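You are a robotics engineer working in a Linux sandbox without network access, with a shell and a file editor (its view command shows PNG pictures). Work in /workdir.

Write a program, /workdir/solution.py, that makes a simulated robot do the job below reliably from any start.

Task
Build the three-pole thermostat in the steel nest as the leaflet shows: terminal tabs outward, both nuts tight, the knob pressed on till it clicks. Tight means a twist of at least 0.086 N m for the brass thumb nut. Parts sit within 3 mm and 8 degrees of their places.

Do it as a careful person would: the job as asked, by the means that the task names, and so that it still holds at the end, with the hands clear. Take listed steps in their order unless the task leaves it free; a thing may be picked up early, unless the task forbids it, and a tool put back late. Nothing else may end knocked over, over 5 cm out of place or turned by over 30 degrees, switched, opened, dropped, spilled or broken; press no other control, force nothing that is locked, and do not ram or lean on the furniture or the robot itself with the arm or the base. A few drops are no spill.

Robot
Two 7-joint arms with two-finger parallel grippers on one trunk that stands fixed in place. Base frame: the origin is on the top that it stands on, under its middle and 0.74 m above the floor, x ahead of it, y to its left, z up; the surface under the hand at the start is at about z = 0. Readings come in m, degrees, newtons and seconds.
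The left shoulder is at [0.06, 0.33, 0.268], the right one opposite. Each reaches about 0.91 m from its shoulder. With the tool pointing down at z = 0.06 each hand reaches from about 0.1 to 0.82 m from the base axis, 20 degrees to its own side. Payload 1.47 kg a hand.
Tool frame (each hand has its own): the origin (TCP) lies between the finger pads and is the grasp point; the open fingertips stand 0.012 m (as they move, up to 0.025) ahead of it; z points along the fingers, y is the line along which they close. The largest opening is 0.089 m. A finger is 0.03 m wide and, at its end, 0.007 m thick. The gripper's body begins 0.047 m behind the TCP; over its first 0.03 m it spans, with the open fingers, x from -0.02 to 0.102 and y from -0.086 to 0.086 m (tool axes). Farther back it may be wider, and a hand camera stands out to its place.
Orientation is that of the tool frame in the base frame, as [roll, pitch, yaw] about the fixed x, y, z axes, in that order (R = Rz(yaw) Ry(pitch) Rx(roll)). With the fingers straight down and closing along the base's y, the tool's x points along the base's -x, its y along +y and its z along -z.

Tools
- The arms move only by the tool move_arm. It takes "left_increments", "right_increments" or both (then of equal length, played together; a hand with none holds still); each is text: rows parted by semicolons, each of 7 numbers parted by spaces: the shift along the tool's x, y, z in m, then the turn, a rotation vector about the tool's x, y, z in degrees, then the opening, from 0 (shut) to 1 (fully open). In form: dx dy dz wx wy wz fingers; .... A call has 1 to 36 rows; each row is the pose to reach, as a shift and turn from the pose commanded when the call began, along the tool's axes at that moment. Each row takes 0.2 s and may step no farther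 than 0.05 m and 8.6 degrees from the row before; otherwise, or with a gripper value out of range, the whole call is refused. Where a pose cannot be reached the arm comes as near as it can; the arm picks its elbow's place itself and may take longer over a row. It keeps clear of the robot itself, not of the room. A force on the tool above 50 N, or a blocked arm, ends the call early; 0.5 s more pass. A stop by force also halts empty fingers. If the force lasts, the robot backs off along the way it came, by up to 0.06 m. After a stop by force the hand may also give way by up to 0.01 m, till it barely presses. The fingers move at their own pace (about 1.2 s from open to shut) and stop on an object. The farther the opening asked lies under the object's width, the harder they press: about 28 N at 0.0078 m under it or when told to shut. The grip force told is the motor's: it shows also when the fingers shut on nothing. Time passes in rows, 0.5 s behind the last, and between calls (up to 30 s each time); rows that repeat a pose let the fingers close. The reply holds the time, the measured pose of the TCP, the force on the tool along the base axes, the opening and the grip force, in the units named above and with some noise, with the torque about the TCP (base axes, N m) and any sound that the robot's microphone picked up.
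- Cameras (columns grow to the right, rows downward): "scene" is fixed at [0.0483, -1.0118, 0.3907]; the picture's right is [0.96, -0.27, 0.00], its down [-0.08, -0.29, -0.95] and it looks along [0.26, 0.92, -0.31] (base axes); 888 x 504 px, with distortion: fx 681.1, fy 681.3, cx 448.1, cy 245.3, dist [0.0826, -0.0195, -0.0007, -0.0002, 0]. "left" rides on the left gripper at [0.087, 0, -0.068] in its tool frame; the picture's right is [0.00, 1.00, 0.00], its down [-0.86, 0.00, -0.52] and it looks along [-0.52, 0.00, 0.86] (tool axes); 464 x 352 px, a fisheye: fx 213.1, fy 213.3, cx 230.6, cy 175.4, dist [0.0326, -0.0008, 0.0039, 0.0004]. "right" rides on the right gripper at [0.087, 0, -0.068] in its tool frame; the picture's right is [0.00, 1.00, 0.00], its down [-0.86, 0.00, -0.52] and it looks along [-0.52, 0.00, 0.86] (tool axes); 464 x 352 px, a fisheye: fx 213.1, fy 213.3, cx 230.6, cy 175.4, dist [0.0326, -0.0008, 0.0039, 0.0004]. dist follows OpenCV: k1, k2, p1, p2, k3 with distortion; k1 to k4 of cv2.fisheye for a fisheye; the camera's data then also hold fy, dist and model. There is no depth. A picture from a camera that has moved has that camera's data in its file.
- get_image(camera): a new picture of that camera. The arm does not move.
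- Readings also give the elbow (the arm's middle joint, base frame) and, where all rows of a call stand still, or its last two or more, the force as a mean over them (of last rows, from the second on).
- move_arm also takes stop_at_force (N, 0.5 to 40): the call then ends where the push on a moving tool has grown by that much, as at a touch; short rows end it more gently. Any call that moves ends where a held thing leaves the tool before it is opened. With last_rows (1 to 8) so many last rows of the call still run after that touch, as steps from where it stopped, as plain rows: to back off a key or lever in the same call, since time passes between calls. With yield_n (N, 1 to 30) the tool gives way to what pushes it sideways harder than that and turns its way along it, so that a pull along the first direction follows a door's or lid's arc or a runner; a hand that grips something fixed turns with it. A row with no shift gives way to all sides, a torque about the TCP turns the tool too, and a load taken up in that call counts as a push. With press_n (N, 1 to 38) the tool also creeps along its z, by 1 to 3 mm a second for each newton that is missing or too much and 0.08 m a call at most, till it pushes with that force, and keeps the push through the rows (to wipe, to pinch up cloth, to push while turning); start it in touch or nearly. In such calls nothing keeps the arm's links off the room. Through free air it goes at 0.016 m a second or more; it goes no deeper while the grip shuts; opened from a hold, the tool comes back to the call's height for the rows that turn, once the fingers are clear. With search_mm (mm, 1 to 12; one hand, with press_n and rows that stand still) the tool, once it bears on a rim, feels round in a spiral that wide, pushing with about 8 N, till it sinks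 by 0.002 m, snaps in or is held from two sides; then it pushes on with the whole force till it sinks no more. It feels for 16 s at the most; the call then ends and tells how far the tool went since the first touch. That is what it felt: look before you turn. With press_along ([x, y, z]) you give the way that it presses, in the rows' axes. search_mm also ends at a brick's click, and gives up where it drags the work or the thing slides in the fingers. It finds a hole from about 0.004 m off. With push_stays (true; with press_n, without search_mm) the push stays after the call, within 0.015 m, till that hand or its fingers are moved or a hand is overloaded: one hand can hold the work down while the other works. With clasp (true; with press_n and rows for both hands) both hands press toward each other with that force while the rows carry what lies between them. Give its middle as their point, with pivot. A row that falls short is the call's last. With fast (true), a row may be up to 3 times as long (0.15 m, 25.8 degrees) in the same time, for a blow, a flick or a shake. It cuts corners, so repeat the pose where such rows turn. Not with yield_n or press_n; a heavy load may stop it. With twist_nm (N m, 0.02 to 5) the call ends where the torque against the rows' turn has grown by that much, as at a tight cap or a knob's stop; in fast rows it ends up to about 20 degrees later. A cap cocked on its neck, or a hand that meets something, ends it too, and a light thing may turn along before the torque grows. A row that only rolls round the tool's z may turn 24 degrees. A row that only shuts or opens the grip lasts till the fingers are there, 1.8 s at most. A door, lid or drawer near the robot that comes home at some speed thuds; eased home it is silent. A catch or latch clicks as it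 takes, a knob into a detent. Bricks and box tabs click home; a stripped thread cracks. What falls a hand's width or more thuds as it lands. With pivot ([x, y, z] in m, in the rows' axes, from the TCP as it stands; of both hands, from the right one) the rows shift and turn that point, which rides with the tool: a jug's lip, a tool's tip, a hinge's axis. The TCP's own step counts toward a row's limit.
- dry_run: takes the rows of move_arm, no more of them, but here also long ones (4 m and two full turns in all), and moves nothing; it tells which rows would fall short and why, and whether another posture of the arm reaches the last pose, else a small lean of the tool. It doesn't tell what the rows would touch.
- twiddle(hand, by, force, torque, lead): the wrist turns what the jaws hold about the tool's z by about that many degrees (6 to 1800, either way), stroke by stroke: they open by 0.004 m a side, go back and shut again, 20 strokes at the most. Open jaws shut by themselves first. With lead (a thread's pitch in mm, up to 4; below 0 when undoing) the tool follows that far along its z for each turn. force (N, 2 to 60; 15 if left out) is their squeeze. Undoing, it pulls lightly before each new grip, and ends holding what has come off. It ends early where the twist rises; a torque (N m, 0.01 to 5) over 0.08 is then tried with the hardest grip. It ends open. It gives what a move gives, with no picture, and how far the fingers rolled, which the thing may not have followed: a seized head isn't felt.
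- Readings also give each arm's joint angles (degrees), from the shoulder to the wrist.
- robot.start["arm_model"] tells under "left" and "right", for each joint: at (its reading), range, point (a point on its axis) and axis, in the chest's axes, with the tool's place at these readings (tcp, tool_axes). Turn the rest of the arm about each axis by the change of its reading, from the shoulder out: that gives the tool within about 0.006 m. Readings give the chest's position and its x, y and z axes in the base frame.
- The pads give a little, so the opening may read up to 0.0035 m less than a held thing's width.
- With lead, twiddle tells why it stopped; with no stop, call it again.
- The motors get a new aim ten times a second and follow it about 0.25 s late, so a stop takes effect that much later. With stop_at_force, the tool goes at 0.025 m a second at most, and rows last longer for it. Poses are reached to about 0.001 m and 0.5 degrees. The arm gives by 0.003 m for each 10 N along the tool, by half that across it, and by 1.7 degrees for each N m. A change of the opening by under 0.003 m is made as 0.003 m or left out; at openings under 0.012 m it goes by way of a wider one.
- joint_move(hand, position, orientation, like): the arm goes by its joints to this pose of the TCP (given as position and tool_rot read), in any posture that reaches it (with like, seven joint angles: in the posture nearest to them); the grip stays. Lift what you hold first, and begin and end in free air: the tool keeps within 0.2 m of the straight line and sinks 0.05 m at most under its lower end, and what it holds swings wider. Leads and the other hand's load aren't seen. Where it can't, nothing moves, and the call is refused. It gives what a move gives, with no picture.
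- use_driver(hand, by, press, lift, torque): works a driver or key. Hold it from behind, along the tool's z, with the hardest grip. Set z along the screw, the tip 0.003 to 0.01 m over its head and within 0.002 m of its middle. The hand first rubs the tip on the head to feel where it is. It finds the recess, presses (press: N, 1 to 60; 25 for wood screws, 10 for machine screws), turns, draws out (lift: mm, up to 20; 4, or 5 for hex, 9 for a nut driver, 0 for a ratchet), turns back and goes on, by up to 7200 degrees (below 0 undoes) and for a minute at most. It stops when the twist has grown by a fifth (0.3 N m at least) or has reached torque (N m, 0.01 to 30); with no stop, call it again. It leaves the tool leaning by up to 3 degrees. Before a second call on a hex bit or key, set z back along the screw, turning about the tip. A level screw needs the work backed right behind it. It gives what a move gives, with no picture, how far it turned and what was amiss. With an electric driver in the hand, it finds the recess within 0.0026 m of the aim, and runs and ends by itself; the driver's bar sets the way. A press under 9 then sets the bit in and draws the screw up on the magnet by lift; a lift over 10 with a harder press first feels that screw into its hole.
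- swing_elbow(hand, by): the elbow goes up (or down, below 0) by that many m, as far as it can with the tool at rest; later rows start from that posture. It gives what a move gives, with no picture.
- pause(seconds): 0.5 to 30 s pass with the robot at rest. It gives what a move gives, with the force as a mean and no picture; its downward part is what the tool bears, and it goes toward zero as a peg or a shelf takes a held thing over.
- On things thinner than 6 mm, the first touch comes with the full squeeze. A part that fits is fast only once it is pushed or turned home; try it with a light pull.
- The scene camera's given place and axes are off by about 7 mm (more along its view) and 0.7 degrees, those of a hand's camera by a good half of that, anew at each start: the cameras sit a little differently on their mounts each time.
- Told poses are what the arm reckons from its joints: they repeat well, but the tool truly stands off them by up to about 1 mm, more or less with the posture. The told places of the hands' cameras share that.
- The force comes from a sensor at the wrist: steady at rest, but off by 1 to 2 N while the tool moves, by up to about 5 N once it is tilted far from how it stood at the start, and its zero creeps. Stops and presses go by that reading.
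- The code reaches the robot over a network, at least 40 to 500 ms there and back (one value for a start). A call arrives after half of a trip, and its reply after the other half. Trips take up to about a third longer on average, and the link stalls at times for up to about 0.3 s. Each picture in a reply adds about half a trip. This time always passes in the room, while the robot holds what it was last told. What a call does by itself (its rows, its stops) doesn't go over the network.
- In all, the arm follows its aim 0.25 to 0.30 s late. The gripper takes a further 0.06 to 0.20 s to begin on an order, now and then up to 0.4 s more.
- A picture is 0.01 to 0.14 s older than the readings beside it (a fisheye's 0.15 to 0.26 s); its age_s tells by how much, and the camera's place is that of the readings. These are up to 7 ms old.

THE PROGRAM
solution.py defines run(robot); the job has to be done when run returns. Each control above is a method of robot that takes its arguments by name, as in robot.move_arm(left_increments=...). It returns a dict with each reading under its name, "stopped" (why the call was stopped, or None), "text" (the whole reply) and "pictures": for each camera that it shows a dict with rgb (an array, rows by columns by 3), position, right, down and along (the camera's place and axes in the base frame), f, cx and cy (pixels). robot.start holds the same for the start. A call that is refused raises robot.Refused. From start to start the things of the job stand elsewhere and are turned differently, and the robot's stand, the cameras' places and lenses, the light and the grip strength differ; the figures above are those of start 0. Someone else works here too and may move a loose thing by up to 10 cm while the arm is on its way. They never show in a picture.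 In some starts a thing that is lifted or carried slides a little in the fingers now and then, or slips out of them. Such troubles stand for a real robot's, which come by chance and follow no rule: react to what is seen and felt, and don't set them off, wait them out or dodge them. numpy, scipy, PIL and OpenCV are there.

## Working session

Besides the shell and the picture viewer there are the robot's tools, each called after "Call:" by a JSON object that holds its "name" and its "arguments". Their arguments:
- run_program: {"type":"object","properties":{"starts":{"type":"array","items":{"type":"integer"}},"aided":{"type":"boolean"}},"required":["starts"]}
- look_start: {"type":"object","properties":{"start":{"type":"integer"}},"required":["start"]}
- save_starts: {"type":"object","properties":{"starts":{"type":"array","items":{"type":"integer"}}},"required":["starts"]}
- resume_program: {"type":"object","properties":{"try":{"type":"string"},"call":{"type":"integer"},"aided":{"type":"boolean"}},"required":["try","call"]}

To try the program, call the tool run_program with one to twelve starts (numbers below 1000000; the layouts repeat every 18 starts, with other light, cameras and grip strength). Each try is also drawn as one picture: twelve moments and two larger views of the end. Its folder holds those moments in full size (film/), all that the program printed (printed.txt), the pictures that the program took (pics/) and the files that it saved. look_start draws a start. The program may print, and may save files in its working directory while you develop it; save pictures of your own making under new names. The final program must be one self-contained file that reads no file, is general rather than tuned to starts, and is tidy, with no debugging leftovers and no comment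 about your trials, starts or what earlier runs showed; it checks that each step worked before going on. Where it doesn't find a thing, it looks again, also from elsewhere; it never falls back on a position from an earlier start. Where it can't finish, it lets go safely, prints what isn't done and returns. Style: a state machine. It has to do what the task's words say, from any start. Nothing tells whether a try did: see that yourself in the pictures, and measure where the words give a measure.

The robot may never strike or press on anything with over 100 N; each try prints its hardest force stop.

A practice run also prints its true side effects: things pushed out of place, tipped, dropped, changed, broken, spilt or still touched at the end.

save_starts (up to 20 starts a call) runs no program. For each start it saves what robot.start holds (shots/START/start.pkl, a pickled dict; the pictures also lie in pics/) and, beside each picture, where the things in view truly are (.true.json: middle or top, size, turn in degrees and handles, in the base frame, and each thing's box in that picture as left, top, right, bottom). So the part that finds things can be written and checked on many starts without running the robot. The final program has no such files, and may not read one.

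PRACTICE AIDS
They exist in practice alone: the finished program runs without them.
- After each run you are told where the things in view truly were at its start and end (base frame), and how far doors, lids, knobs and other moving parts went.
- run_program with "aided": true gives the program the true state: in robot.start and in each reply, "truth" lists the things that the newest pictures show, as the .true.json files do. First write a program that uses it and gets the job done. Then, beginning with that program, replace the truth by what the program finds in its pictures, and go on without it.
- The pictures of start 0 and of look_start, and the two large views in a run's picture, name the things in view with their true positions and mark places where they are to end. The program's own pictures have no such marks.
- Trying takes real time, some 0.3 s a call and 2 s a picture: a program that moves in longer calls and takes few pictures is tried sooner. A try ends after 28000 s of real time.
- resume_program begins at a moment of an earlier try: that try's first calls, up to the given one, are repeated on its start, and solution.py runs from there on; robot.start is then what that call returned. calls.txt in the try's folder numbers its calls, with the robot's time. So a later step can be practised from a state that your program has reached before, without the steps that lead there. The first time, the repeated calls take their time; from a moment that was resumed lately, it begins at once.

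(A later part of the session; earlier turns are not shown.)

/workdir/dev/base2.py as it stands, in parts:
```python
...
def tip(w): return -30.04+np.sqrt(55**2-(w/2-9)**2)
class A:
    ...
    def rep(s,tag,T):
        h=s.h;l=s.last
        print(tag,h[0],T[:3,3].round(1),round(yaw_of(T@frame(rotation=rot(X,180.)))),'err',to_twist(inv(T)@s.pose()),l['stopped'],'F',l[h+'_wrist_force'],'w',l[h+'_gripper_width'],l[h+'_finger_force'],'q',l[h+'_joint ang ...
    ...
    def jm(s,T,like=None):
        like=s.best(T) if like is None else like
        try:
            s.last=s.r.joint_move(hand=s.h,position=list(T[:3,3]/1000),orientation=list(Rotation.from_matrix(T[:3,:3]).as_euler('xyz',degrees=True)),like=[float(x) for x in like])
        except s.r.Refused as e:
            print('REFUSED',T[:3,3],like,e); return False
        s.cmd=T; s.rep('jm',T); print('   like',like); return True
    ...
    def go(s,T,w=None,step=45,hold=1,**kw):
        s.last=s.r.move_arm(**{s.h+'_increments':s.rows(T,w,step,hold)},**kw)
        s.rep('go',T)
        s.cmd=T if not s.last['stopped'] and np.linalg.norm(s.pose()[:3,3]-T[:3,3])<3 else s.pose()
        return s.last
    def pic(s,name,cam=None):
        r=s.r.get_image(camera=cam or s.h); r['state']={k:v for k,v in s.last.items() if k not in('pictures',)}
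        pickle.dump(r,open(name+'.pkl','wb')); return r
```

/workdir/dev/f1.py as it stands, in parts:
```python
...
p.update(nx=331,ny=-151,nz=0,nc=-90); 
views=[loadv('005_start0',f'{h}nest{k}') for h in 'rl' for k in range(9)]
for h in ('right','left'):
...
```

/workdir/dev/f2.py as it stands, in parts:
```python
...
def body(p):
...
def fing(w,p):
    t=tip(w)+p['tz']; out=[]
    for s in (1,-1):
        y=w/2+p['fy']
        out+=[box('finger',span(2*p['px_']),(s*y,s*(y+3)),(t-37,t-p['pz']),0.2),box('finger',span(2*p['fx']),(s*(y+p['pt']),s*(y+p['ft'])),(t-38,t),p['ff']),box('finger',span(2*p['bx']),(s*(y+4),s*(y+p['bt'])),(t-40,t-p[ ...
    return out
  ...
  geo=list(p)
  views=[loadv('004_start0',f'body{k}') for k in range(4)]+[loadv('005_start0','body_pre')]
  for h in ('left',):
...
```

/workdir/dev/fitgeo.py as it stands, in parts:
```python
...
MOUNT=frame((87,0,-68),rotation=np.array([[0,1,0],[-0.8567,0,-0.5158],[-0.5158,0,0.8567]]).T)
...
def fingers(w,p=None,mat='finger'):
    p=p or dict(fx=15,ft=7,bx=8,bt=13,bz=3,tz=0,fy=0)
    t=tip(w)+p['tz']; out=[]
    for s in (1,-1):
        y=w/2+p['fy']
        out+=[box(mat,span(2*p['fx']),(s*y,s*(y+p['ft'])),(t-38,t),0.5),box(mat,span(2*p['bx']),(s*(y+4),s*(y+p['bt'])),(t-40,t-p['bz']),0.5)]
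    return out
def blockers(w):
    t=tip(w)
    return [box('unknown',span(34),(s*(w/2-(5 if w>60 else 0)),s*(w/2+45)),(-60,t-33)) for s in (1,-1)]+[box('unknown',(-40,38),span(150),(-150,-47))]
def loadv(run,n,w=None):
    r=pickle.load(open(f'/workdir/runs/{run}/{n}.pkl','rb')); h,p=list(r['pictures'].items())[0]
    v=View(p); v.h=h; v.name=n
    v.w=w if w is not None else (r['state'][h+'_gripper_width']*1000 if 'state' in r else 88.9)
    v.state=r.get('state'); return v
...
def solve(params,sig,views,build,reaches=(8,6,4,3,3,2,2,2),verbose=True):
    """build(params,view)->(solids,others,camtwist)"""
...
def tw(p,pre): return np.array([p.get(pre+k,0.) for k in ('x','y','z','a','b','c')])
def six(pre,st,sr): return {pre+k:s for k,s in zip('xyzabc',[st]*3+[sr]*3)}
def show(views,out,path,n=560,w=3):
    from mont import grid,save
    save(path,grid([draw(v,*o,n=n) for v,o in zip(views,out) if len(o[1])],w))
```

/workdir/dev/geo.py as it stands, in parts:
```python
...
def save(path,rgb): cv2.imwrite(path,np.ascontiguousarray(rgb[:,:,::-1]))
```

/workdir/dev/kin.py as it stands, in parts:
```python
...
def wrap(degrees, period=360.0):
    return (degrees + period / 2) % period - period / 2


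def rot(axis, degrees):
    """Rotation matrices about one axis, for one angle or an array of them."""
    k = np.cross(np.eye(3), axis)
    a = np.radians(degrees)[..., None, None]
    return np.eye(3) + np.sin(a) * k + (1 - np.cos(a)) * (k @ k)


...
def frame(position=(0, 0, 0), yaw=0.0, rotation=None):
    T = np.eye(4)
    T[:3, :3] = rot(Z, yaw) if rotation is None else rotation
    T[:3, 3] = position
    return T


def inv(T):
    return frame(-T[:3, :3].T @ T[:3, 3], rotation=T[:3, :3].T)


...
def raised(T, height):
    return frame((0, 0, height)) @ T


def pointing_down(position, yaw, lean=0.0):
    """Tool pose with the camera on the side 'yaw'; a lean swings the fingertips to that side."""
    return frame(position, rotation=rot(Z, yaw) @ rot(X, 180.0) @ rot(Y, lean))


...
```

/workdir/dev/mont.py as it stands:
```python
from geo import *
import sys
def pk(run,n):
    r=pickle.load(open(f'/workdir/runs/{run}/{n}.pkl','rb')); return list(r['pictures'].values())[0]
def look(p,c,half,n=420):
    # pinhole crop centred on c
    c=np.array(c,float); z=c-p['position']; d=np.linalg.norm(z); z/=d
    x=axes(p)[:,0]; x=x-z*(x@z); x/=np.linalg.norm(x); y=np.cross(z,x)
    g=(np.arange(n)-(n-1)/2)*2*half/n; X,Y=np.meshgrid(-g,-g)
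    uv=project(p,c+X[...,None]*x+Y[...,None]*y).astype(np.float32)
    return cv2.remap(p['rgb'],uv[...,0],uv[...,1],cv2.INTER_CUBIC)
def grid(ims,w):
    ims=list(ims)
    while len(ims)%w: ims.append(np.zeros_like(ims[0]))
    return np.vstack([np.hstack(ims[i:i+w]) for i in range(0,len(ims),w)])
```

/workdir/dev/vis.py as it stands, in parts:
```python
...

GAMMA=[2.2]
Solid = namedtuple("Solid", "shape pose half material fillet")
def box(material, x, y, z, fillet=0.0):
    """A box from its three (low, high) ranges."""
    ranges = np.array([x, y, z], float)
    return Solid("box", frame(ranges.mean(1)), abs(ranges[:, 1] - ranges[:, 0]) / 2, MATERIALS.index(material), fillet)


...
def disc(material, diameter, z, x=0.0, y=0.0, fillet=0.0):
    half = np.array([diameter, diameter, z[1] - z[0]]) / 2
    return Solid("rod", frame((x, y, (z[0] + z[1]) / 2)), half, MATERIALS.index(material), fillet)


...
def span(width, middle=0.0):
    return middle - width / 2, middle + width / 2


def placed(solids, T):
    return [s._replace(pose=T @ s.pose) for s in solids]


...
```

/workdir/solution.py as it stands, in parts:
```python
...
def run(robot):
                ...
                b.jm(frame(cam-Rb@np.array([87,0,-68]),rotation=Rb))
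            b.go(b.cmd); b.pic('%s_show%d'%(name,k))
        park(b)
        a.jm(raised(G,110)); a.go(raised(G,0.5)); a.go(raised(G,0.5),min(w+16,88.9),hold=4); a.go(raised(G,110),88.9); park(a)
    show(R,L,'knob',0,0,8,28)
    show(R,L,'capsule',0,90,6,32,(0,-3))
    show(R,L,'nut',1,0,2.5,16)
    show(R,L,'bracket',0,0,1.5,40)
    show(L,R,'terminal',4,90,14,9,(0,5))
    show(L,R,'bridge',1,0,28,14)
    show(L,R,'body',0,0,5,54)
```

View /tmp/a.png

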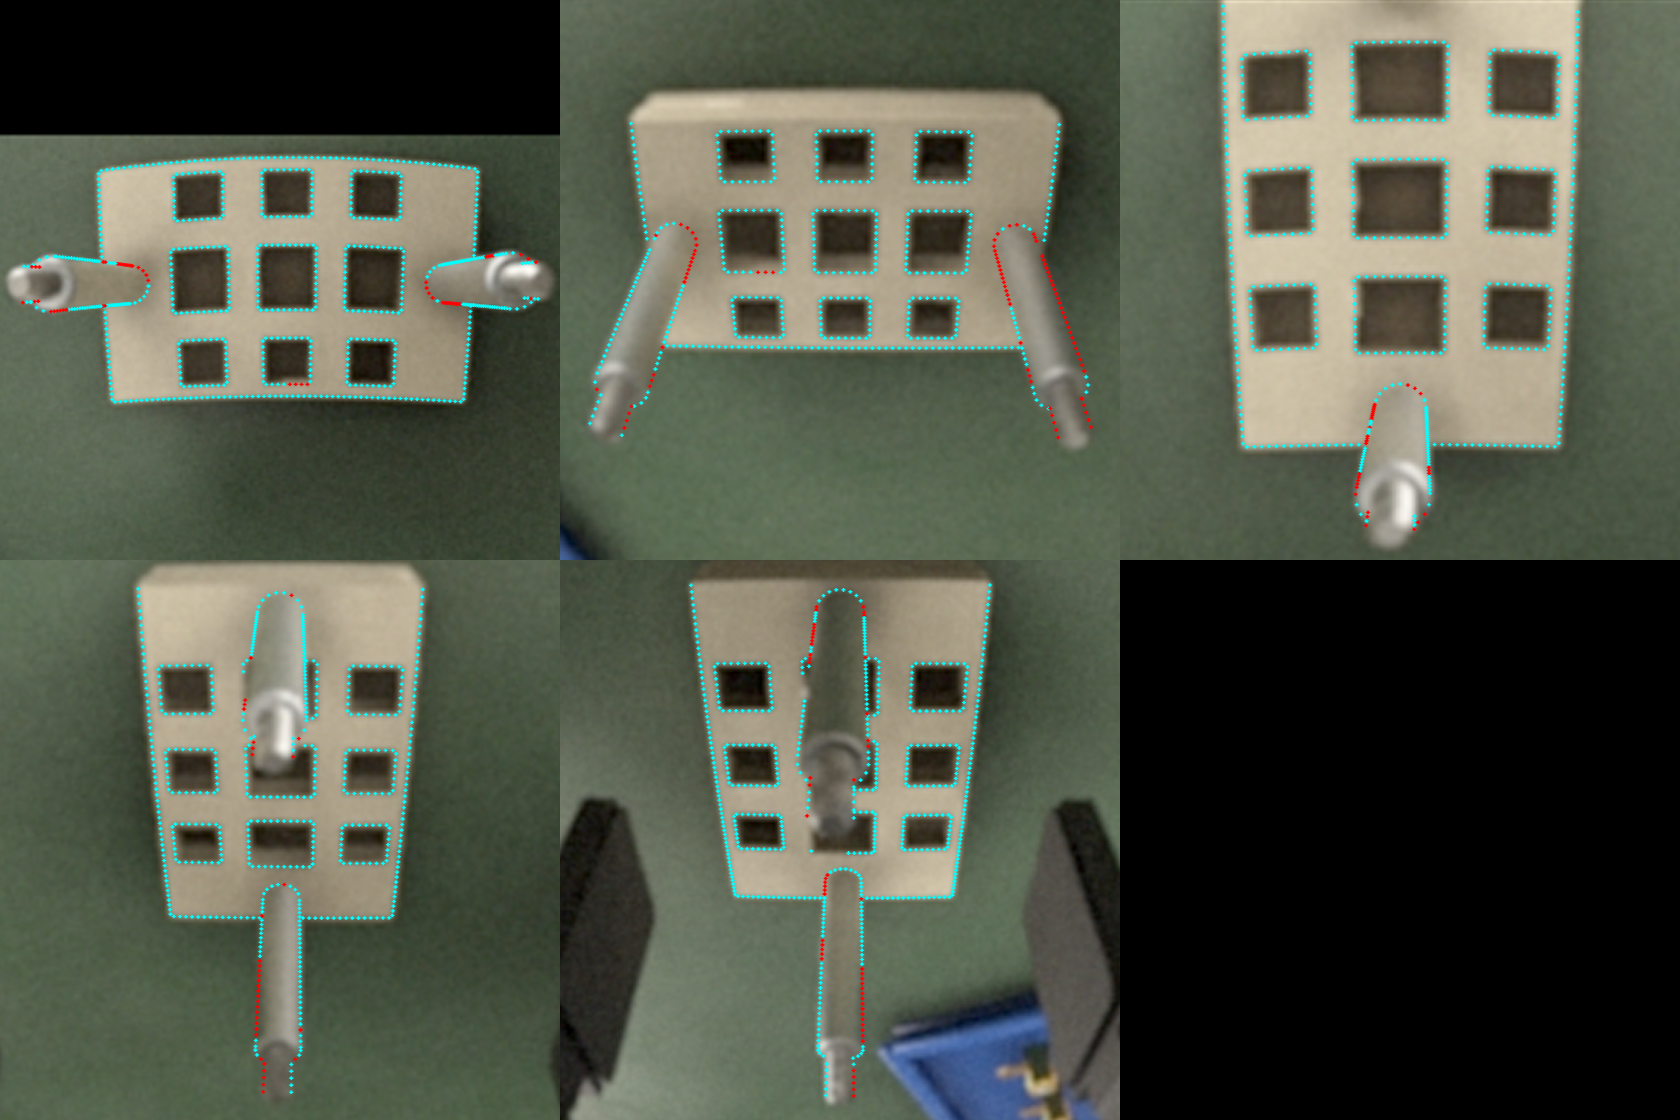

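```bash
cd /workdir/dev; sed -i 's/GAMMA=\[2.2\]/GAMMA=[1.6]/' vis.py; cat > f3.py <<'EOF'
from fitgeo import *
import sys; sys.argv.append('1.6')
from f2 import body,fing
def nest(p):
    H=p['nH']
    S=[box('steel',span(p['nL']),span(p['nW']),(H-2,H),0.9),box('unknown',span(p['nL']-.5),span(p['nW']-.5),(0,H-1))]
    for sx in (1,-1):
        for sy in (1,-1):
            S+=[box('black',(sx*p['gx0'],sx*p['gx1']),(sy*p['gy'],sy*(p['gy']+p['gt'])),(H+p['g0'],H+p['gh']),p['gf']),
                box('black',(sx*p['gx'],sx*(p['gx']+p['gt'])),(sy*p['gy0'],sy*p['gy1']),(H+p['g0'],H+p['gh']),p['gf']),
                disc('black',p['bd'],(H,H+p['bh']),sx*p['bX'],sy*p['bY'])]
    return S
p=dict(H=12,L=82,W=54,tw=10.5,tl=10.5,px=19,py=19,bw=12.6,bl=14.6,pd=8.5,ph=59,pX=35,sd=5,sh=72,bias=0,f=0,
 nH=10,nL=130,nW=90,gx0=28,gx1=48,gx=42,gt=6,gy=28,gy0=14,gy1=34,g0=-0.5,gh=6,gf=1.2,bd=7,bh=1,bX=58,bY=38,
 fx=16,ft=7,bx=8,bt=13,bz=3,px_=15,pz=1,pt=2,ff=0.5,tz=0,fy=0)
sig={k:2 for k in p}; sig.update(bias=0.3,f=0.5,L=0.2,W=0.2,gf=0.5,g0=0.5,ff=0.3,tz=0.01,fy=0.01,pz=0.5,pt=0.5)
geo=list(p); p['sf']=0.8
fv=[loadv('005_start0',f'{h}fing{w}') for h in 'rl' for w in (88,60,40,24,10)]
for v in fv: v.kind='f'
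bv=[loadv('004_start0',f'body{k}') for k in range(4)]+[loadv('005_start0','body_pre')]
for v in bv: v.kind='b'
nv=[loadv('005_start0',f'{h}nest{k}') for h in 'rl' for k in range(8)]+[loadv('005_start0',n+'_show2') for n in ('knob','terminal')][:1]
for v in nv: v.kind='n'
for h in ('left','right'):
    for k,s in six(h,4,0.5).items(): p[k]=0; sig[k]=s
p.update(leftx=3,leftz=6,lefta=-0.25,rightx=1,righty=-3,rightz=-1,righta=-0.2)
p.update(nx=329.5,ny=-150.3,nz=0,nc=-90,na=0,nb=0); sig.update(nx=5,ny=5,nz=0.3,na=0.1,nb=0.1,nc=2)
p.update(ox=222,oy=232.7,oz=0,oc=-124.1,oa=0,ob=0); sig.update(ox=5,oy=5,oz=0.3,oa=0.1,ob=0.1,oc=2)
def build(p,v):
    c=tw(p,v.h); tool=v.told@inv(MOUNT); d=frame(tw(p,'_'+v.name)[:3])
    TN=frame((p['nx'],p['ny'],p['nz']),rotation=rot(X,p['na'])@rot(Y,p['nb'])@rot(Z,p['nc']))
    if v.kind=='f':
        v.fingers=placed(blockers(v.w),tool)
        return placed(fing(v.w,p),tool),placed(nest(p),TN),c
    v.fingers=placed(fingers(v.w)+blockers(v.w),tool)
    if v.kind=='n': return placed(nest(p),d@TN),[],c
    T=frame((p['ox'],p['oy'],p['oz']),rotation=rot(X,p['oa'])@rot(Y,p['ob'])@rot(Z,p['oc']))
    return placed(body(p),d@T),[],c
views=fv+bv+nv
out=solve(p,{k:s for k,s in sig.items() if k not in geo},views,build,(12,8,6))
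for v in bv+nv:
    for k in 'xyz': p['_'+v.name+k]=0; sig['_'+v.name+k]=0.4
out=solve(p,sig,views,build,(5,4,3,3,2,2,2))
for v in bv+nv: print(v.name,tw(p,'_'+v.name)[:3],end='; ')
pickle.dump(p,open('cal0.pkl','wb'))
idx=[0,2,4,15,19,20]
show([views[i] for i in idx],[out[i] for i in idx],'/tmp/a.png',n=600)
EOF
time python3 f3.py
```

```text
leftx=3.08(0.03) lefty=0.36(0.04) leftz=6.74(0.03) lefta=-0.10(0.01) leftb=0.15(0.01) leftc=0.03(0.01) rightx=0.91(0.06) righty=-2.74(0.05) rightz=-1.16(0.03) righta=-0.06(0.02) rightb=-0.11(0.02) rightc=-0.19(0.01) nx=329.55(0.01) ny=-150.26(0.01) nz=0.10(0.04) na=-0.08(0.02) nb=0.23(0.02) nc=-90.02(0.01) ox=221.79(0.02) oy=232.82(0.02) oz=2.02(0.05) oa=-0.06(0.04) ob=0.07(0.03) oc=-124.34(0.02)
  res 0.77/163 0.67/154 0.67/174 0.61/181 0.49/177 0.81/199 0.67/173 0.62/194 0.56/201 0.53/178 0.50/715 0.43/547 0.44/567 0.39/557 0.53/612 0.53/598 0.79/601 0.64/599 0.82/604 0.83/734 0.69/595 0.68/732 0.59/664 0.63/626 0.65/642 0.55/626 0.57/646 0.69/791 0.75/763 0.81/792 0.58/622 0.58/213
H=11.30(0.42) L=81.98(0.14) W=54.03(0.10) tw=10.60(0.07) tl=10.62(0.06) px=18.94(0.04) py=18.94(0.04) bw=12.62(0.08) bl=14.54(0.08) pd=8.54(0.05) ph=56.98(0.43) pX=34.82(0.08) sd=4.97(0.12) sh=67.70(0.43) bias=0.06(0.03) f=0.06(0.12) nH=9.76(0.39) nL=127.89(0.22) nW=89.18(0.16) gx0=27.46(0.06) gx1=47.53(0.09) gx=41.38(0.08) gt=6.12(0.05) gy=27.32(0.05) gy0=13.46(0.04) gy1=33.41(0.07) g0=0.02(0.06) gh=7.19(0.07) gf=1.40(0.09) bd=6.94(0.05) bh=1.12(0.08) bX=56.89(0.10) bY=36.88(0.07) fx=16.53(0.20) ft=7.07(0.05) bx=8.75(0.21) bt=13.93(0.06) bz=5.80(0.30) px_=14.16(0.06) pz=-0.84(0.15) pt=1.56(0.12) ff=0.23(0.27) tz=-0.00(0.01) fy=-0.00(0.01) leftx=3.25(0.07) lefty=-0.32(0.10) leftz=8.10(0.19) lefta=-0.19(0.03) leftb=0.03(0.03) leftc=0.04(0.03) rightx=0.72(0.09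) righty=-2.61(0.11) rightz=0.63(0.20) righta=0.10(0.03) rightb=-0.00(0.04) rightc=-0.08(0.03) nx=329.59(0.10) ny=-150.32(0.10) nz=0.09(0.30) na=-0.03(0.02) nb=0.26(0.02) nc=-90.08(0.04) ox=221.92(0.18) oy=232.81(0.18) oz=1.86(0.29) oa=-0.05(0.04) ob=0.07(0.04) oc=-124.34(0.04)
  res 0.33/173 0.20/159 0.18/196 0.18/197 0.18/191 0.30/185 0.22/169 0.18/215 0.22/211 0.22/192 0.25/702 0.27/541 0.23/559 0.26/552 0.35/619 0.35/595 0.35/595 0.34/595 0.26/601 0.39/736 0.25/602 0.41/730 0.40/660 0.35/605 0.39/618 0.30/608 0.30/628 0.33/780 0.38/755 0.38/780 0.29/617 0.41/215
body0 [ 0.17  0.1  -0.06]; body1 [-0.2   0.   -0.11]; body2 [-0.12  0.15  0.06]; body3 [ 0.09 -0.24 -0.23]; body_pre [ 0.06 -0.02  0.07]; rnest0 [-0.24 -0.13 -0.19]; rnest1 [-0.9   0.04 -0.32]; rnest2 [-0.52 -0.3  -0.31]; rnest3 [-0.87 -0.21 -0.36]; rnest4 [-0.84  0.04 -0.26]; rnest5 [-0.31 -0.09 -0.04]; rnest6 [-0.45 -0.11 -0.16]; rnest7 [-0.34 -0.22  0.01]; lnest0 [0.67 0.06 0.02]; lnest1 [0.68 0.41 0.17]; lnest2 [0.25 0.15 0.05]; lnest3 [ 0.33 -0.07  0.11]; lnest4 [ 1.05  0.15 -0.01]; lnest5 [0.9  0.22 0.23]; lnest6 [0.3  0.2  0.23]; lnest7 [ 0.42  0.11 -0.05]; knob_show2 [-0.12 -0.23  0.86]; 
real	0m53.006s
user	0m54.179s
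sys	0m0.403s
```

View /tmp/a.png

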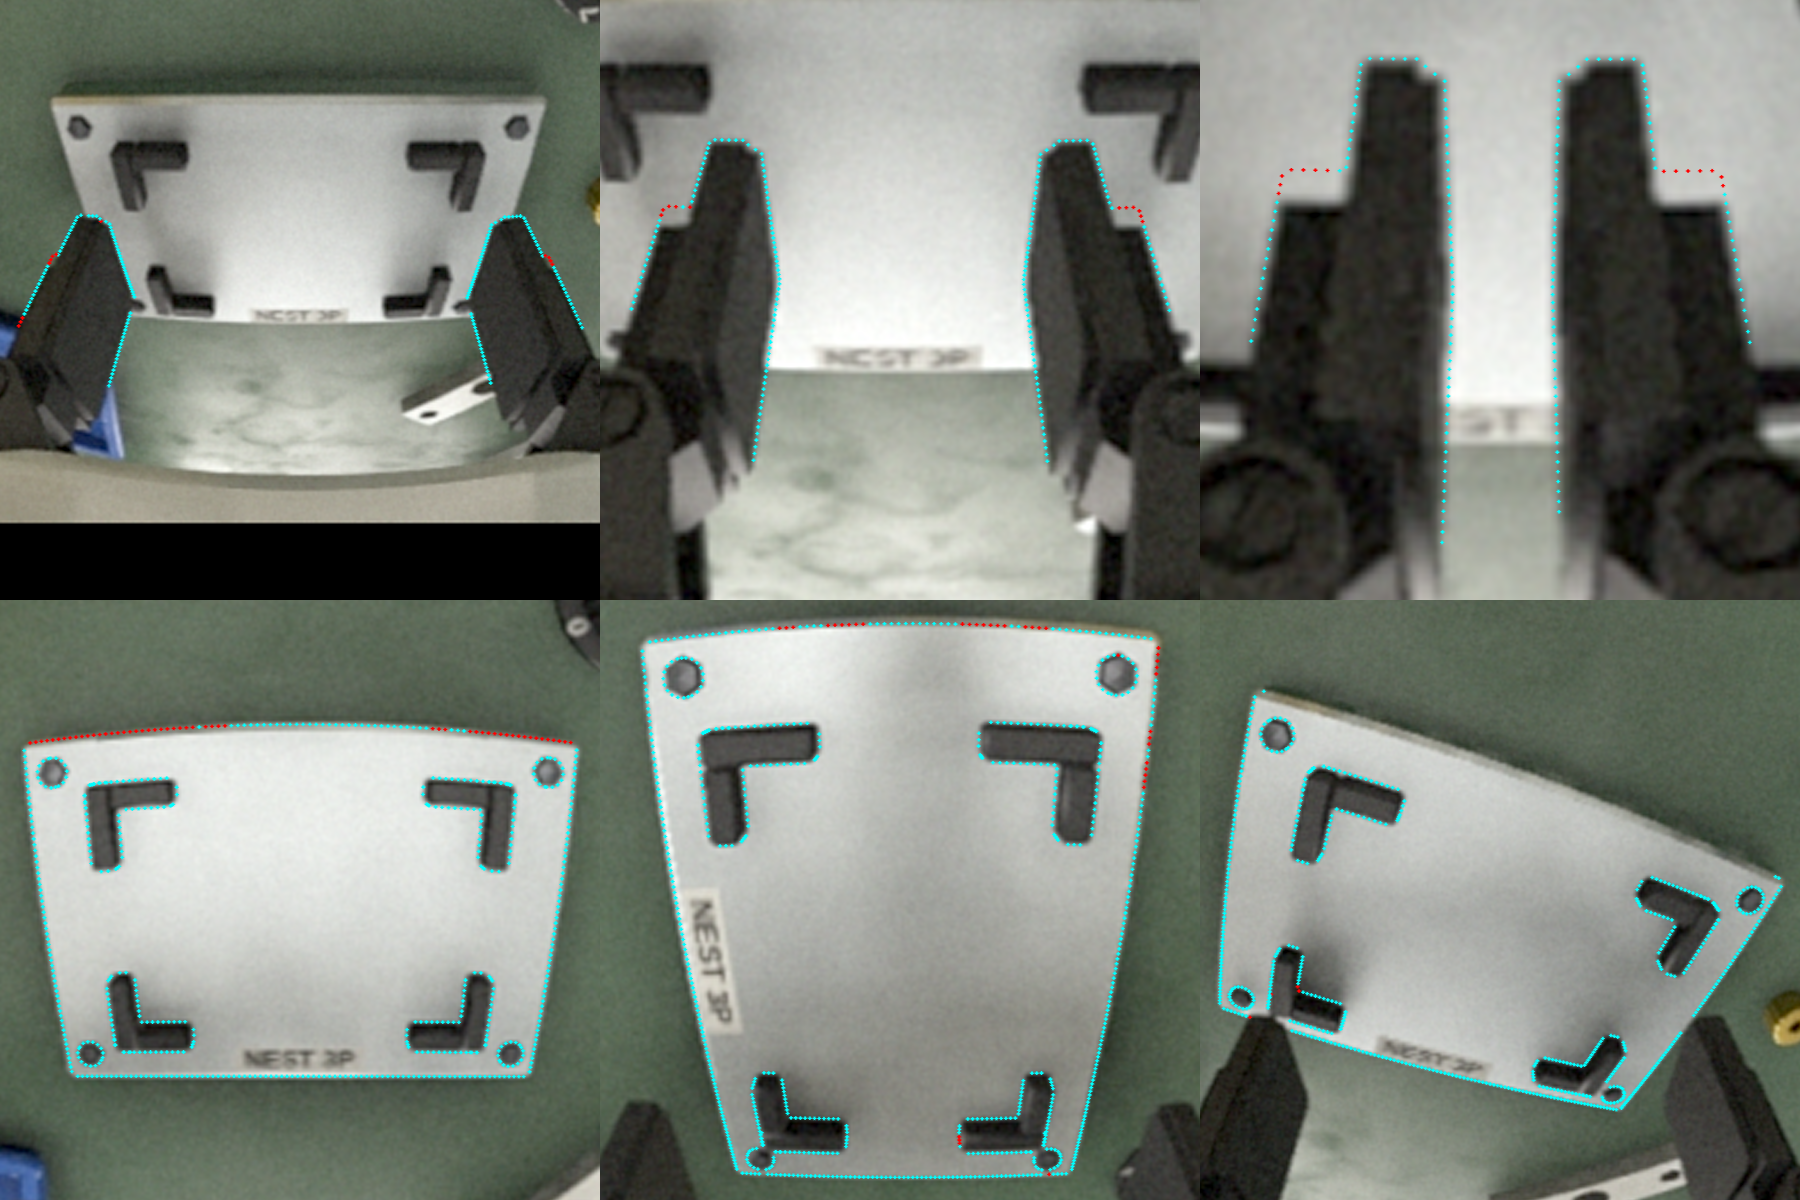

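```bash
cd /workdir; cat dev/kin.py dev/base2.py > solution.py; cat >> solution.py <<'EOF'
def run(robot):
    L,R=A(robot,'left'),A(robot,'right')
    def park(a):
        a.jm(pointing_down((330,a.c.shoulder[1]*1.1,260),0))
    N=np.array([329.6,-150.3,0])
    CAM=np.array([87,0,-68.]); AX=np.array([-0.5158,0,0.8567])
    def aim(target,Rm,d,ax=AX):
        return frame(np.array(target)-Rm@(CAM+ax*d),rotation=Rm)
    def tilted(a):
        for k,(yaw,ln,rl) in enumerate(((0,0,0),(0,25,0),(0,-25,0),(0,10,25),(0,10,-25),(-90,20,0),(-90,-20,0))):
            Rm=pointing_down((0,0,0),yaw,ln)[:3,:3]@rot(X,rl)
            T=aim(N+Z*10,Rm,165)
            if a.jm(T): a.go(T,hold=2); a.pic('%stilt%d'%(a.h[0],k))
    def touch(a,xy,z,w,yaw=0):
        T=pointing_down((*xy,z+tip(w)),yaw)
        a.jm(raised(T,60)); a.go(raised(T,5),w,hold=6)
        a.go(raised(T,-3),step=1,hold=0,stop_at_force=3); print(a.last['text'].split('\n')[0:2]); 
        a.last=robot.pause(seconds=0.5); a.rep('TOUCH',T)
        a.go(raised(a.cmd,-1),hold=3); a.rep('TOUCH',T)
        a.go(raised(T,60))
    park(L); park(R)
    tilted(R)
    R.jm(pointing_down((330,-150,80),0))
    touch(R,(330,-150),10,5); touch(R,(440,-150),0,5); touch(R,(470,-150),0,88.9); touch(R,(470,-150),0,50)
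    R.go(R.cmd,88.9); park(R); tilted(L)
    L.jm(pointing_down((330,-150,80),0))
    touch(L,(330,-150),10,5); touch(L,(440,-150),0,5); touch(L,(330,230),0,5); touch(L,(222,233),14,10,56); L.go(raised(L.cmd,80),88.9); park(L)
    things=robot.start['truth']
    def side(a,name,c,yaws):
        for k,yaw in enumerate(yaws):
            for j,(ln,zc,d) in enumerate(((-48,30,75),(15,100,0))):
                Rm=pointing_down((0,0,0),yaw,ln)[:3,:3]
                cam=np.array([c[0],c[1],zc])+rot(Z,yaw)@X*d
                T=frame(cam-Rm@CAM,rotation=Rm)
                if a.jm(raised(T,80)):
                    a.go(T,hold=3); a.pic('%s_side%d%d'%(name,k,j)); a.go(raised(T,80),hold=0)
    def move(a,name,idx,dyaw,zt,w,off,dest,dz):
        t=[t for t in things if t['name'].endswith(name)][idx]
        c=np.array(t['centre'])*1000; c[:2]+=rot(Z,t['yaw'])[:2,:2]@off; c[2]=zt+tip(w)
        G=pointing_down(c,wrap(t['yaw']+dyaw,180))
        a.jm(raised(G,110)); a.go(raised(G,35),min(w+16,88.9),hold=4)
        a.go(G); a.go(G,0,hold=5); a.go(raised(G,110))
        D=pointing_down((*dest,c[2]+dz),0)
        a.jm(raised(D,110)); a.go(raised(D,0.3)); a.go(raised(D,0.3),w+16,hold=4); a.go(raised(D,110),88.9)
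    move(L,'terminal',4,90,14,10,(0,5),(480,260),-4); side(L,'terminal',(480,260),(180,90))
    move(L,'bridge',1,0,28,14,(0,0),(560,330),-4); side(L,'bridge',(560,330),(150,90))
    park(L)
    side(R,'capsule',(492,-489),(-90,)); side(R,'bracket',(331,-487),(-73,))
    move(R,'knob',0,0,8,28,(0,0),(560,-640),0); side(R,'knob',(560,-640),(170,))
    move(R,'nut',1,0,2.5,16,(0,0),(440,-680),0); side(R,'nut',(440,-680),(170,))
    park(R)
EOF
```

```text
(no output)
```

Call:
{"name": "run_program", "arguments": {"starts": [0], "aided": true}}

```text
start 0: the program ran to its end; ended at 397 s after 196 calls; force stops 0; side effects: none; picture: runs/006_start0/film.png
truly, at the start (base frame, m): ceramic switch body middle [0.222, 0.233, 0.036], turned -124.0 degrees; brass terminal middle [0.195, 0.076, 0.013], turned -107.0 degrees; brass terminal middle [0.185, 0.032, 0.013], turned -102.0 degrees; brass terminal middle [0.176, -0.011, 0.013], turned -97.0 degrees; brass terminal middle [0.24, 0.065, 0.013], turned -107.0 degrees; brass terminal middle [0.23, 0.022, 0.013], turned -102.0 degrees; brass terminal middle [0.221, -0.021, 0.013], turned -97.0 degrees; contact bridge middle [0.404, 0.064, 0.02], turned -59.0 degrees; contact bridge middle [0.425, 0.025, 0.02], turned -63.0 degrees; contact bridge middle [0.445, -0.013, 0.02], turned -67.0 degrees; pusher yoke middle [0.222, -0.238, 0.005], turned 136.0 degrees; sensor capsule middle [0.492, -0.486, 0.008], turned -2.0 degrees; spindle bracket middle [0.331, -0.487, 0.016], turned -163.0 degrees; brass thumb nut middle [0.334, -0.254, 0.005], turned 84.0 degrees; brass thumb nut middle [0.395, -0.363, 0.005], turned 162.0 degrees; dial knob middle [0.413, -0.23, 0.01], turned 33.0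 degrees
truly, at the end (base frame, m): ceramic switch body middle [0.222, 0.233, 0.036], turned -124.0 degrees; brass terminal middle [0.195, 0.076, 0.013], turned -107.0 degrees; brass terminal middle [0.185, 0.032, 0.013], turned -102.0 degrees; brass terminal middle [0.176, -0.011, 0.013], turned -97.0 degrees; brass terminal middle [0.24, 0.065, 0.013], turned -107.0 degrees; brass terminal middle [0.475, 0.26, 0.009], turned -90.0 degrees; brass terminal middle [0.221, -0.021, 0.013], turned -97.0 degrees; contact bridge middle [0.404, 0.064, 0.02], turned -59.0 degrees; contact bridge middle [0.56, 0.33, 0.016], turned 0.0 degrees; contact bridge middle [0.445, -0.013, 0.02], turned -67.0 degrees; pusher yoke middle [0.222, -0.238, 0.005], turned 136.0 degrees; sensor capsule middle [0.492, -0.486, 0.008], turned -2.0 degrees; spindle bracket middle [0.331, -0.487, 0.016], turned -163.0 degrees; brass thumb nut middle [0.334, -0.254, 0.005], turned 84.0 degrees; brass thumb nut middle [0.439, -0.681, 0.005], turned 180.0 degrees; dial knob middle [0.561, -0.641, 0.01], turned 0.0 degrees
None F [-0.6, -0.3, -0.1] w 0.0319 0.1 q [-8.0, 0.7, 2.5, 156.6, -0.5, 22.6, 12.9] t 357.7
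go r [ 395.  -363.    27.5] -18 err [-0.25 -0.13 -0.25 -0.1   0.2   0.  ] None F [-0.6, -0.4, 0.0] w 0.0161 28.1 q [-8.0, 0.7, 2.5, 156.6, -0.5, 22.6, 12.9] t 360.5
go r [ 395.  -363.   137.5] -18 err [-0.29  0.09 -0.85 -0.1   0.2   0.  ] None F [-0.3, -0.5, -0.5] w 0.0161 27.8 q [-7.7, -18.5, 2.1, 151.7, 0.7, 46.7, 11.9] t 362.3
jm r [ 440.  -680.   137.5] 0 err [ 0.3  -0.9   0.35  0.1  -0.1   0.2 ] None F [-0.5, 0.0, -0.4] w 0.0161 27.8 q [-40.3, 14.8, -2.4, 114.0, 0.7, 51.4, -42.8] t 365.5
   like [-41.15  14.65  -1.58 114.11   0.51  51.24 -43.  ]
go r [ 440.  -680.    27.8] 0 err [-0.4   0.    0.35  0.1  -0.1   0.3 ] None F [-0.1, -0.2, 0.3] w 0.0161 28.1 q [-40.4, 26.5, -2.3, 117.6, 1.7, 36.0, -43.6] t 368.1
go r [ 440.  -680.    27.8] 0 err [-0.3   0.    0.35  0.1  -0.1   0.2 ] None F [-0.2, -0.3, 0.2] w 0.0319 0.1 q [-40.4, 26.5, -2.3, 117.6, 1.7, 36.0, -43.6] t 370.5
go r [ 440.  -680.   137.5] 0 err [ 0.3  -0.6  -0.75 -0.   -0.2  -0.2 ] None F [-0.5, -0.3, -0.5] w 0.0883 0.1 q [-39.7, 14.7, -3.0, 113.9, 0.7, 51.6, -43.3] t 372.3
jm r [ 473.2 -685.9  129.2] 170 err [ 0.57 -0.44 -0.25 -0.   -0.   -0.  ] None F [-0.5, -0.5, 0.1] w 0.0883 0.0 q [-64.1, 25.6, 1.0, 124.3, -85.5, -36.3, -137.7] t 376.5
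   like [ -66.44   25.53    3.63  124.46  -85.78  -35.3  -138.  ]
go r [ 473.2 -685.9   49.2] 170 err [-0.08  0.05 -0.13 -0.03  0.1   0.07] None F [-0.3, -0.1, 0.3] w 0.0883 0.0 q [-61.8, 37.1, -0.2, 127.1, -66.4, -39.9, -160.2] t 378.5
go r [ 473.2 -685.9  129.2] 170 err [-0.19 -0.24 -0.16  0.07 -0.    0.07] None F [-0.3, -0.1, -0.2] w 0.0883 0.0 q [-63.8, 25.4, 0.8, 124.4, -85.3, -36.2, -137.7] t 380.7
jm r [ 505.4 -691.5   91.8] 170 err [-0.3  -0.19 -0.49 -0.13 -0.1   0.1 ] None F [-0.5, -0.3, -0.7] w 0.0883 0.0 q [-27.0, 39.5, -13.0, 83.0, 1.5, 71.5, 151.4] t 387.8
   like [-27.92  39.37 -11.62  83.12   0.43  71.43 152.  ]
go r [ 505.4 -691.5   11.8] 170 err [-0.25 -1.29 -3.38  0.   -0.3   0.  ] None F [-1.9, 0.1, 6.1] w 0.0892 1.2 q [-28.4, 46.3, -11.0, 84.9, 1.6, 62.5, 152.1] t 389.8
go r [ 505.4 -691.5   91.8] 170 err [ 0.52  1.42  3.45 -0.1   0.2   0.  ] None F [-0.5, -0.4, -0.5] w 0.0883 0.1 q [-27.1, 39.5, -12.6, 83.6, 1.1, 71.1, 151.7] t 392.0
jm r [ 330. -363.  260.] 0 err [-0.4  0.1 -0.4 -0.1  0.  -0.3] None F [-0.2, -0.6, -0.2] w 0.0883 0.1 q [-6.4, -41.7, -0.4, 146.8, -0.4, 74.8, -6.9] t 396.4
   like [ -7.04 -41.51   0.07 146.78   0.05  74.73  -7.  ]
```

```bash
cd /workdir/dev; grep -B2 -A1 TOUCH ../runs/006_start0/printed.txt | grep -v "^\[" | sed 's/ q \[.*\] t / t /' | cut -c1-230 | grep -E "TOUCH|top|ouch" | head -40; grep -n "REFUSED" ../runs/006_start0/printed.txt; python3 -c "
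from mont import *
R='006_start0'
ims=[]
for nm,c,h in (('terminal_side00',(.475,.26,.012),.02),('terminal_side10',(.478,.26,.012),.02),('bridge_side00',(.56,.33,.016),.03),('bridge_side10',(.56,.33,.016),.03),('capsule_side00',(.492,-.489,.008),.055),('bracket_side00',(.331,-.487,.016),.045),('knob_side00',(.56,-.64,.01),.026),('nut_side00',(.44,-.68,.005),.016)):
    ims.append((255*(look(pk(R,nm),c,h,440)/255.)**0.7).astype(np.uint8))
save('/tmp/a.png',grid(ims,4))
"
```

```text
go r [ 330.  -150.    31.6] 0 err [-0.1  -0.1  -5.13  0.1   0.    0.1 ] stopped in row 5 (right hand): the force on the tool changed by as much as was asked; the commanded pose now lies on the row's line, as far along as the tool 
TOUCH r [ 330.  -150.    34.6] 0 err [-0.1  -0.1  -2.13  0.1   0.    0.1 ] None F [-0.2, 0.0, 0.3] w 0.0053 0.0 t 46.0
TOUCH r [ 330.  -150.    34.6] 0 err [-0.1  -0.2  -2.13  0.1  -0.1   0.1 ] None F [-1.0, -0.5, 2.9] w 0.0053 0.1 t 47.9
go r [ 440.  -150.    21.6] 0 err [ 0.3  -0.3  -3.03  0.1   0.    0.1 ] stopped in row 7 (right hand): the force on the tool changed by as much as was asked; the commanded pose now lies on the row's line, as far along as the tool 
TOUCH r [ 440.  -150.    24.6] 0 err [ 0.2  -0.3  -0.03  0.1   0.    0.1 ] None F [0.2, 0.1, 0.2] w 0.0053 0.1 t 57.7
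TOUCH r [ 440.  -150.    24.6] 0 err [ 0.2  -0.3  -0.03  0.1  -0.1   0.1 ] None F [-0.8, -0.2, 2.7] w 0.0053 0.1 t 59.6
go r [ 470. -150.    9.] 0 err [ 0.3  -0.1  -3.19  0.1  -0.1   0.1 ] stopped in row 7 (right hand): the force on the tool changed by as much as was asked; the commanded pose now lies on the row's line, as far along as the tool got
TOUCH r [ 470. -150.   12.] 0 err [ 0.3  -0.1  -0.29  0.1  -0.1   0.1 ] None F [0.0, -0.4, 0.5] w 0.0883 0.1 t 69.2
TOUCH r [ 470. -150.   12.] 0 err [ 0.4  -0.3   0.01  0.   -0.1   0.1 ] None F [-0.1, 0.2, 2.5] w 0.0888 0.5 t 71.0
go r [ 470.  -150.    19.6] 0 err [ 0.3  -0.3  -3.02  0.1  -0.1   0.1 ] stopped in row 8 (right hand): the force on the tool changed by as much as was asked; the commanded pose now lies on the row's line, as far along as the tool 
TOUCH r [ 470.  -150.    22.6] 0 err [ 0.3  -0.3  -0.02  0.1  -0.1   0.1 ] None F [0.4, -0.3, 0.3] w 0.0496 0.3 t 80.6
TOUCH r [ 470.  -150.    22.6] 0 err [ 0.4  -0.4   0.08  0.   -0.1   0.1 ] None F [-0.2, -0.2, 2.5] w 0.0496 0.6 t 82.5
go l [ 330.  -150.    31.6] 0 err [-0.4   0.3  -5.23  0.   -0.2   0.1 ] stopped in row 5 (left hand): the force on the tool changed by as much as was asked; the commanded pose now lies on the row's line, as far along as the tool g
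TOUCH l [ 330.  -150.    34.6] 0 err [-0.3   0.4  -2.23 -0.1  -0.2   0.1 ] None F [-0.2, 0.3, 0.6] w 0.0053 0.1 t 130.3
TOUCH l [ 330.  -150.    34.6] 0 err [-0.3   0.5  -2.23 -0.1  -0.1   0.1 ] None F [-0.6, 0.9, 2.8] w 0.0053 0.4 t 132.1
go l [ 440.  -150.    21.6] 0 err [ 0.4  -0.2  -3.23  0.1   0.1   0.1 ] stopped in row 8 (left hand): the force on the tool changed by as much as was asked; the commanded pose now lies on the row's line, as far along as the tool g
TOUCH l [ 440.  -150.    24.6] 0 err [ 0.4  -0.2  -0.23  0.1   0.2   0.1 ] None F [0.0, 0.5, 0.8] w 0.0053 0.1 t 142.0
TOUCH l [ 440.  -150.    24.6] 0 err [ 0.5  -0.1  -0.23  0.1   0.1   0.1 ] None F [-0.3, 0.7, 2.9] w 0.0048 0.1 t 143.8
go l [330.  230.   21.6] 0 err [ 0.1  -0.1  -3.43  0.   -0.2   0.1 ] stopped in row 7 (left hand): the force on the tool changed by as much as was asked; the commanded pose now lies on the row's line, as far along as the tool got 
TOUCH l [330.  230.   24.6] 0 err [ 0.1  -0.1  -0.43  0.   -0.2   0.1 ] None F [-0.6, -0.1, 0.3] w 0.0053 0.1 t 154.6
TOUCH l [330.  230.   24.6] 0 err [ 0.2   0.   -0.43  0.   -0.1   0.1 ] None F [-1.7, -0.1, 2.9] w 0.0053 0.0 t 156.4
go l [222.  233.   35.8] 56 err [-0.5  -0.03 -4.29 -0.2   0.4   0.  ] stopped in row 5 (left hand): the force on the tool changed by as much as was asked; the commanded pose now lies on the row's line, as far along as the tool got
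TOUCH l [222.  233.   38.8] 56 err [-0.64 -0.05 -1.29 -0.2   0.4   0.  ] None F [-0.1, 0.3, 0.4] w 0.01 0.0 t 167.5
TOUCH l [222.  233.   38.8] 56 err [-0.58  0.03 -1.19 -0.1   0.3   0.  ] None F [-0.6, 0.8, 4.0] w 0.01 0.4 t 169.3
8:REFUSED [ 296.88 -150.3    75.68] [ 12.05 -29.86  42.38 177.82  -0.91   9.54  54.  ] it found no way there; nothing moved
83:REFUSED [ 329.6  -173.61   79.58] [ 65.69  43.77  -0.77  76.84  -7.95  77.76 -22.  ] it found no way there; nothing moved
113:REFUSED [222.   233.    98.81] [  0.55 -65.28  41.18 177.98  40.59  66.8   58.  ] it found no way there; nothing moved
```

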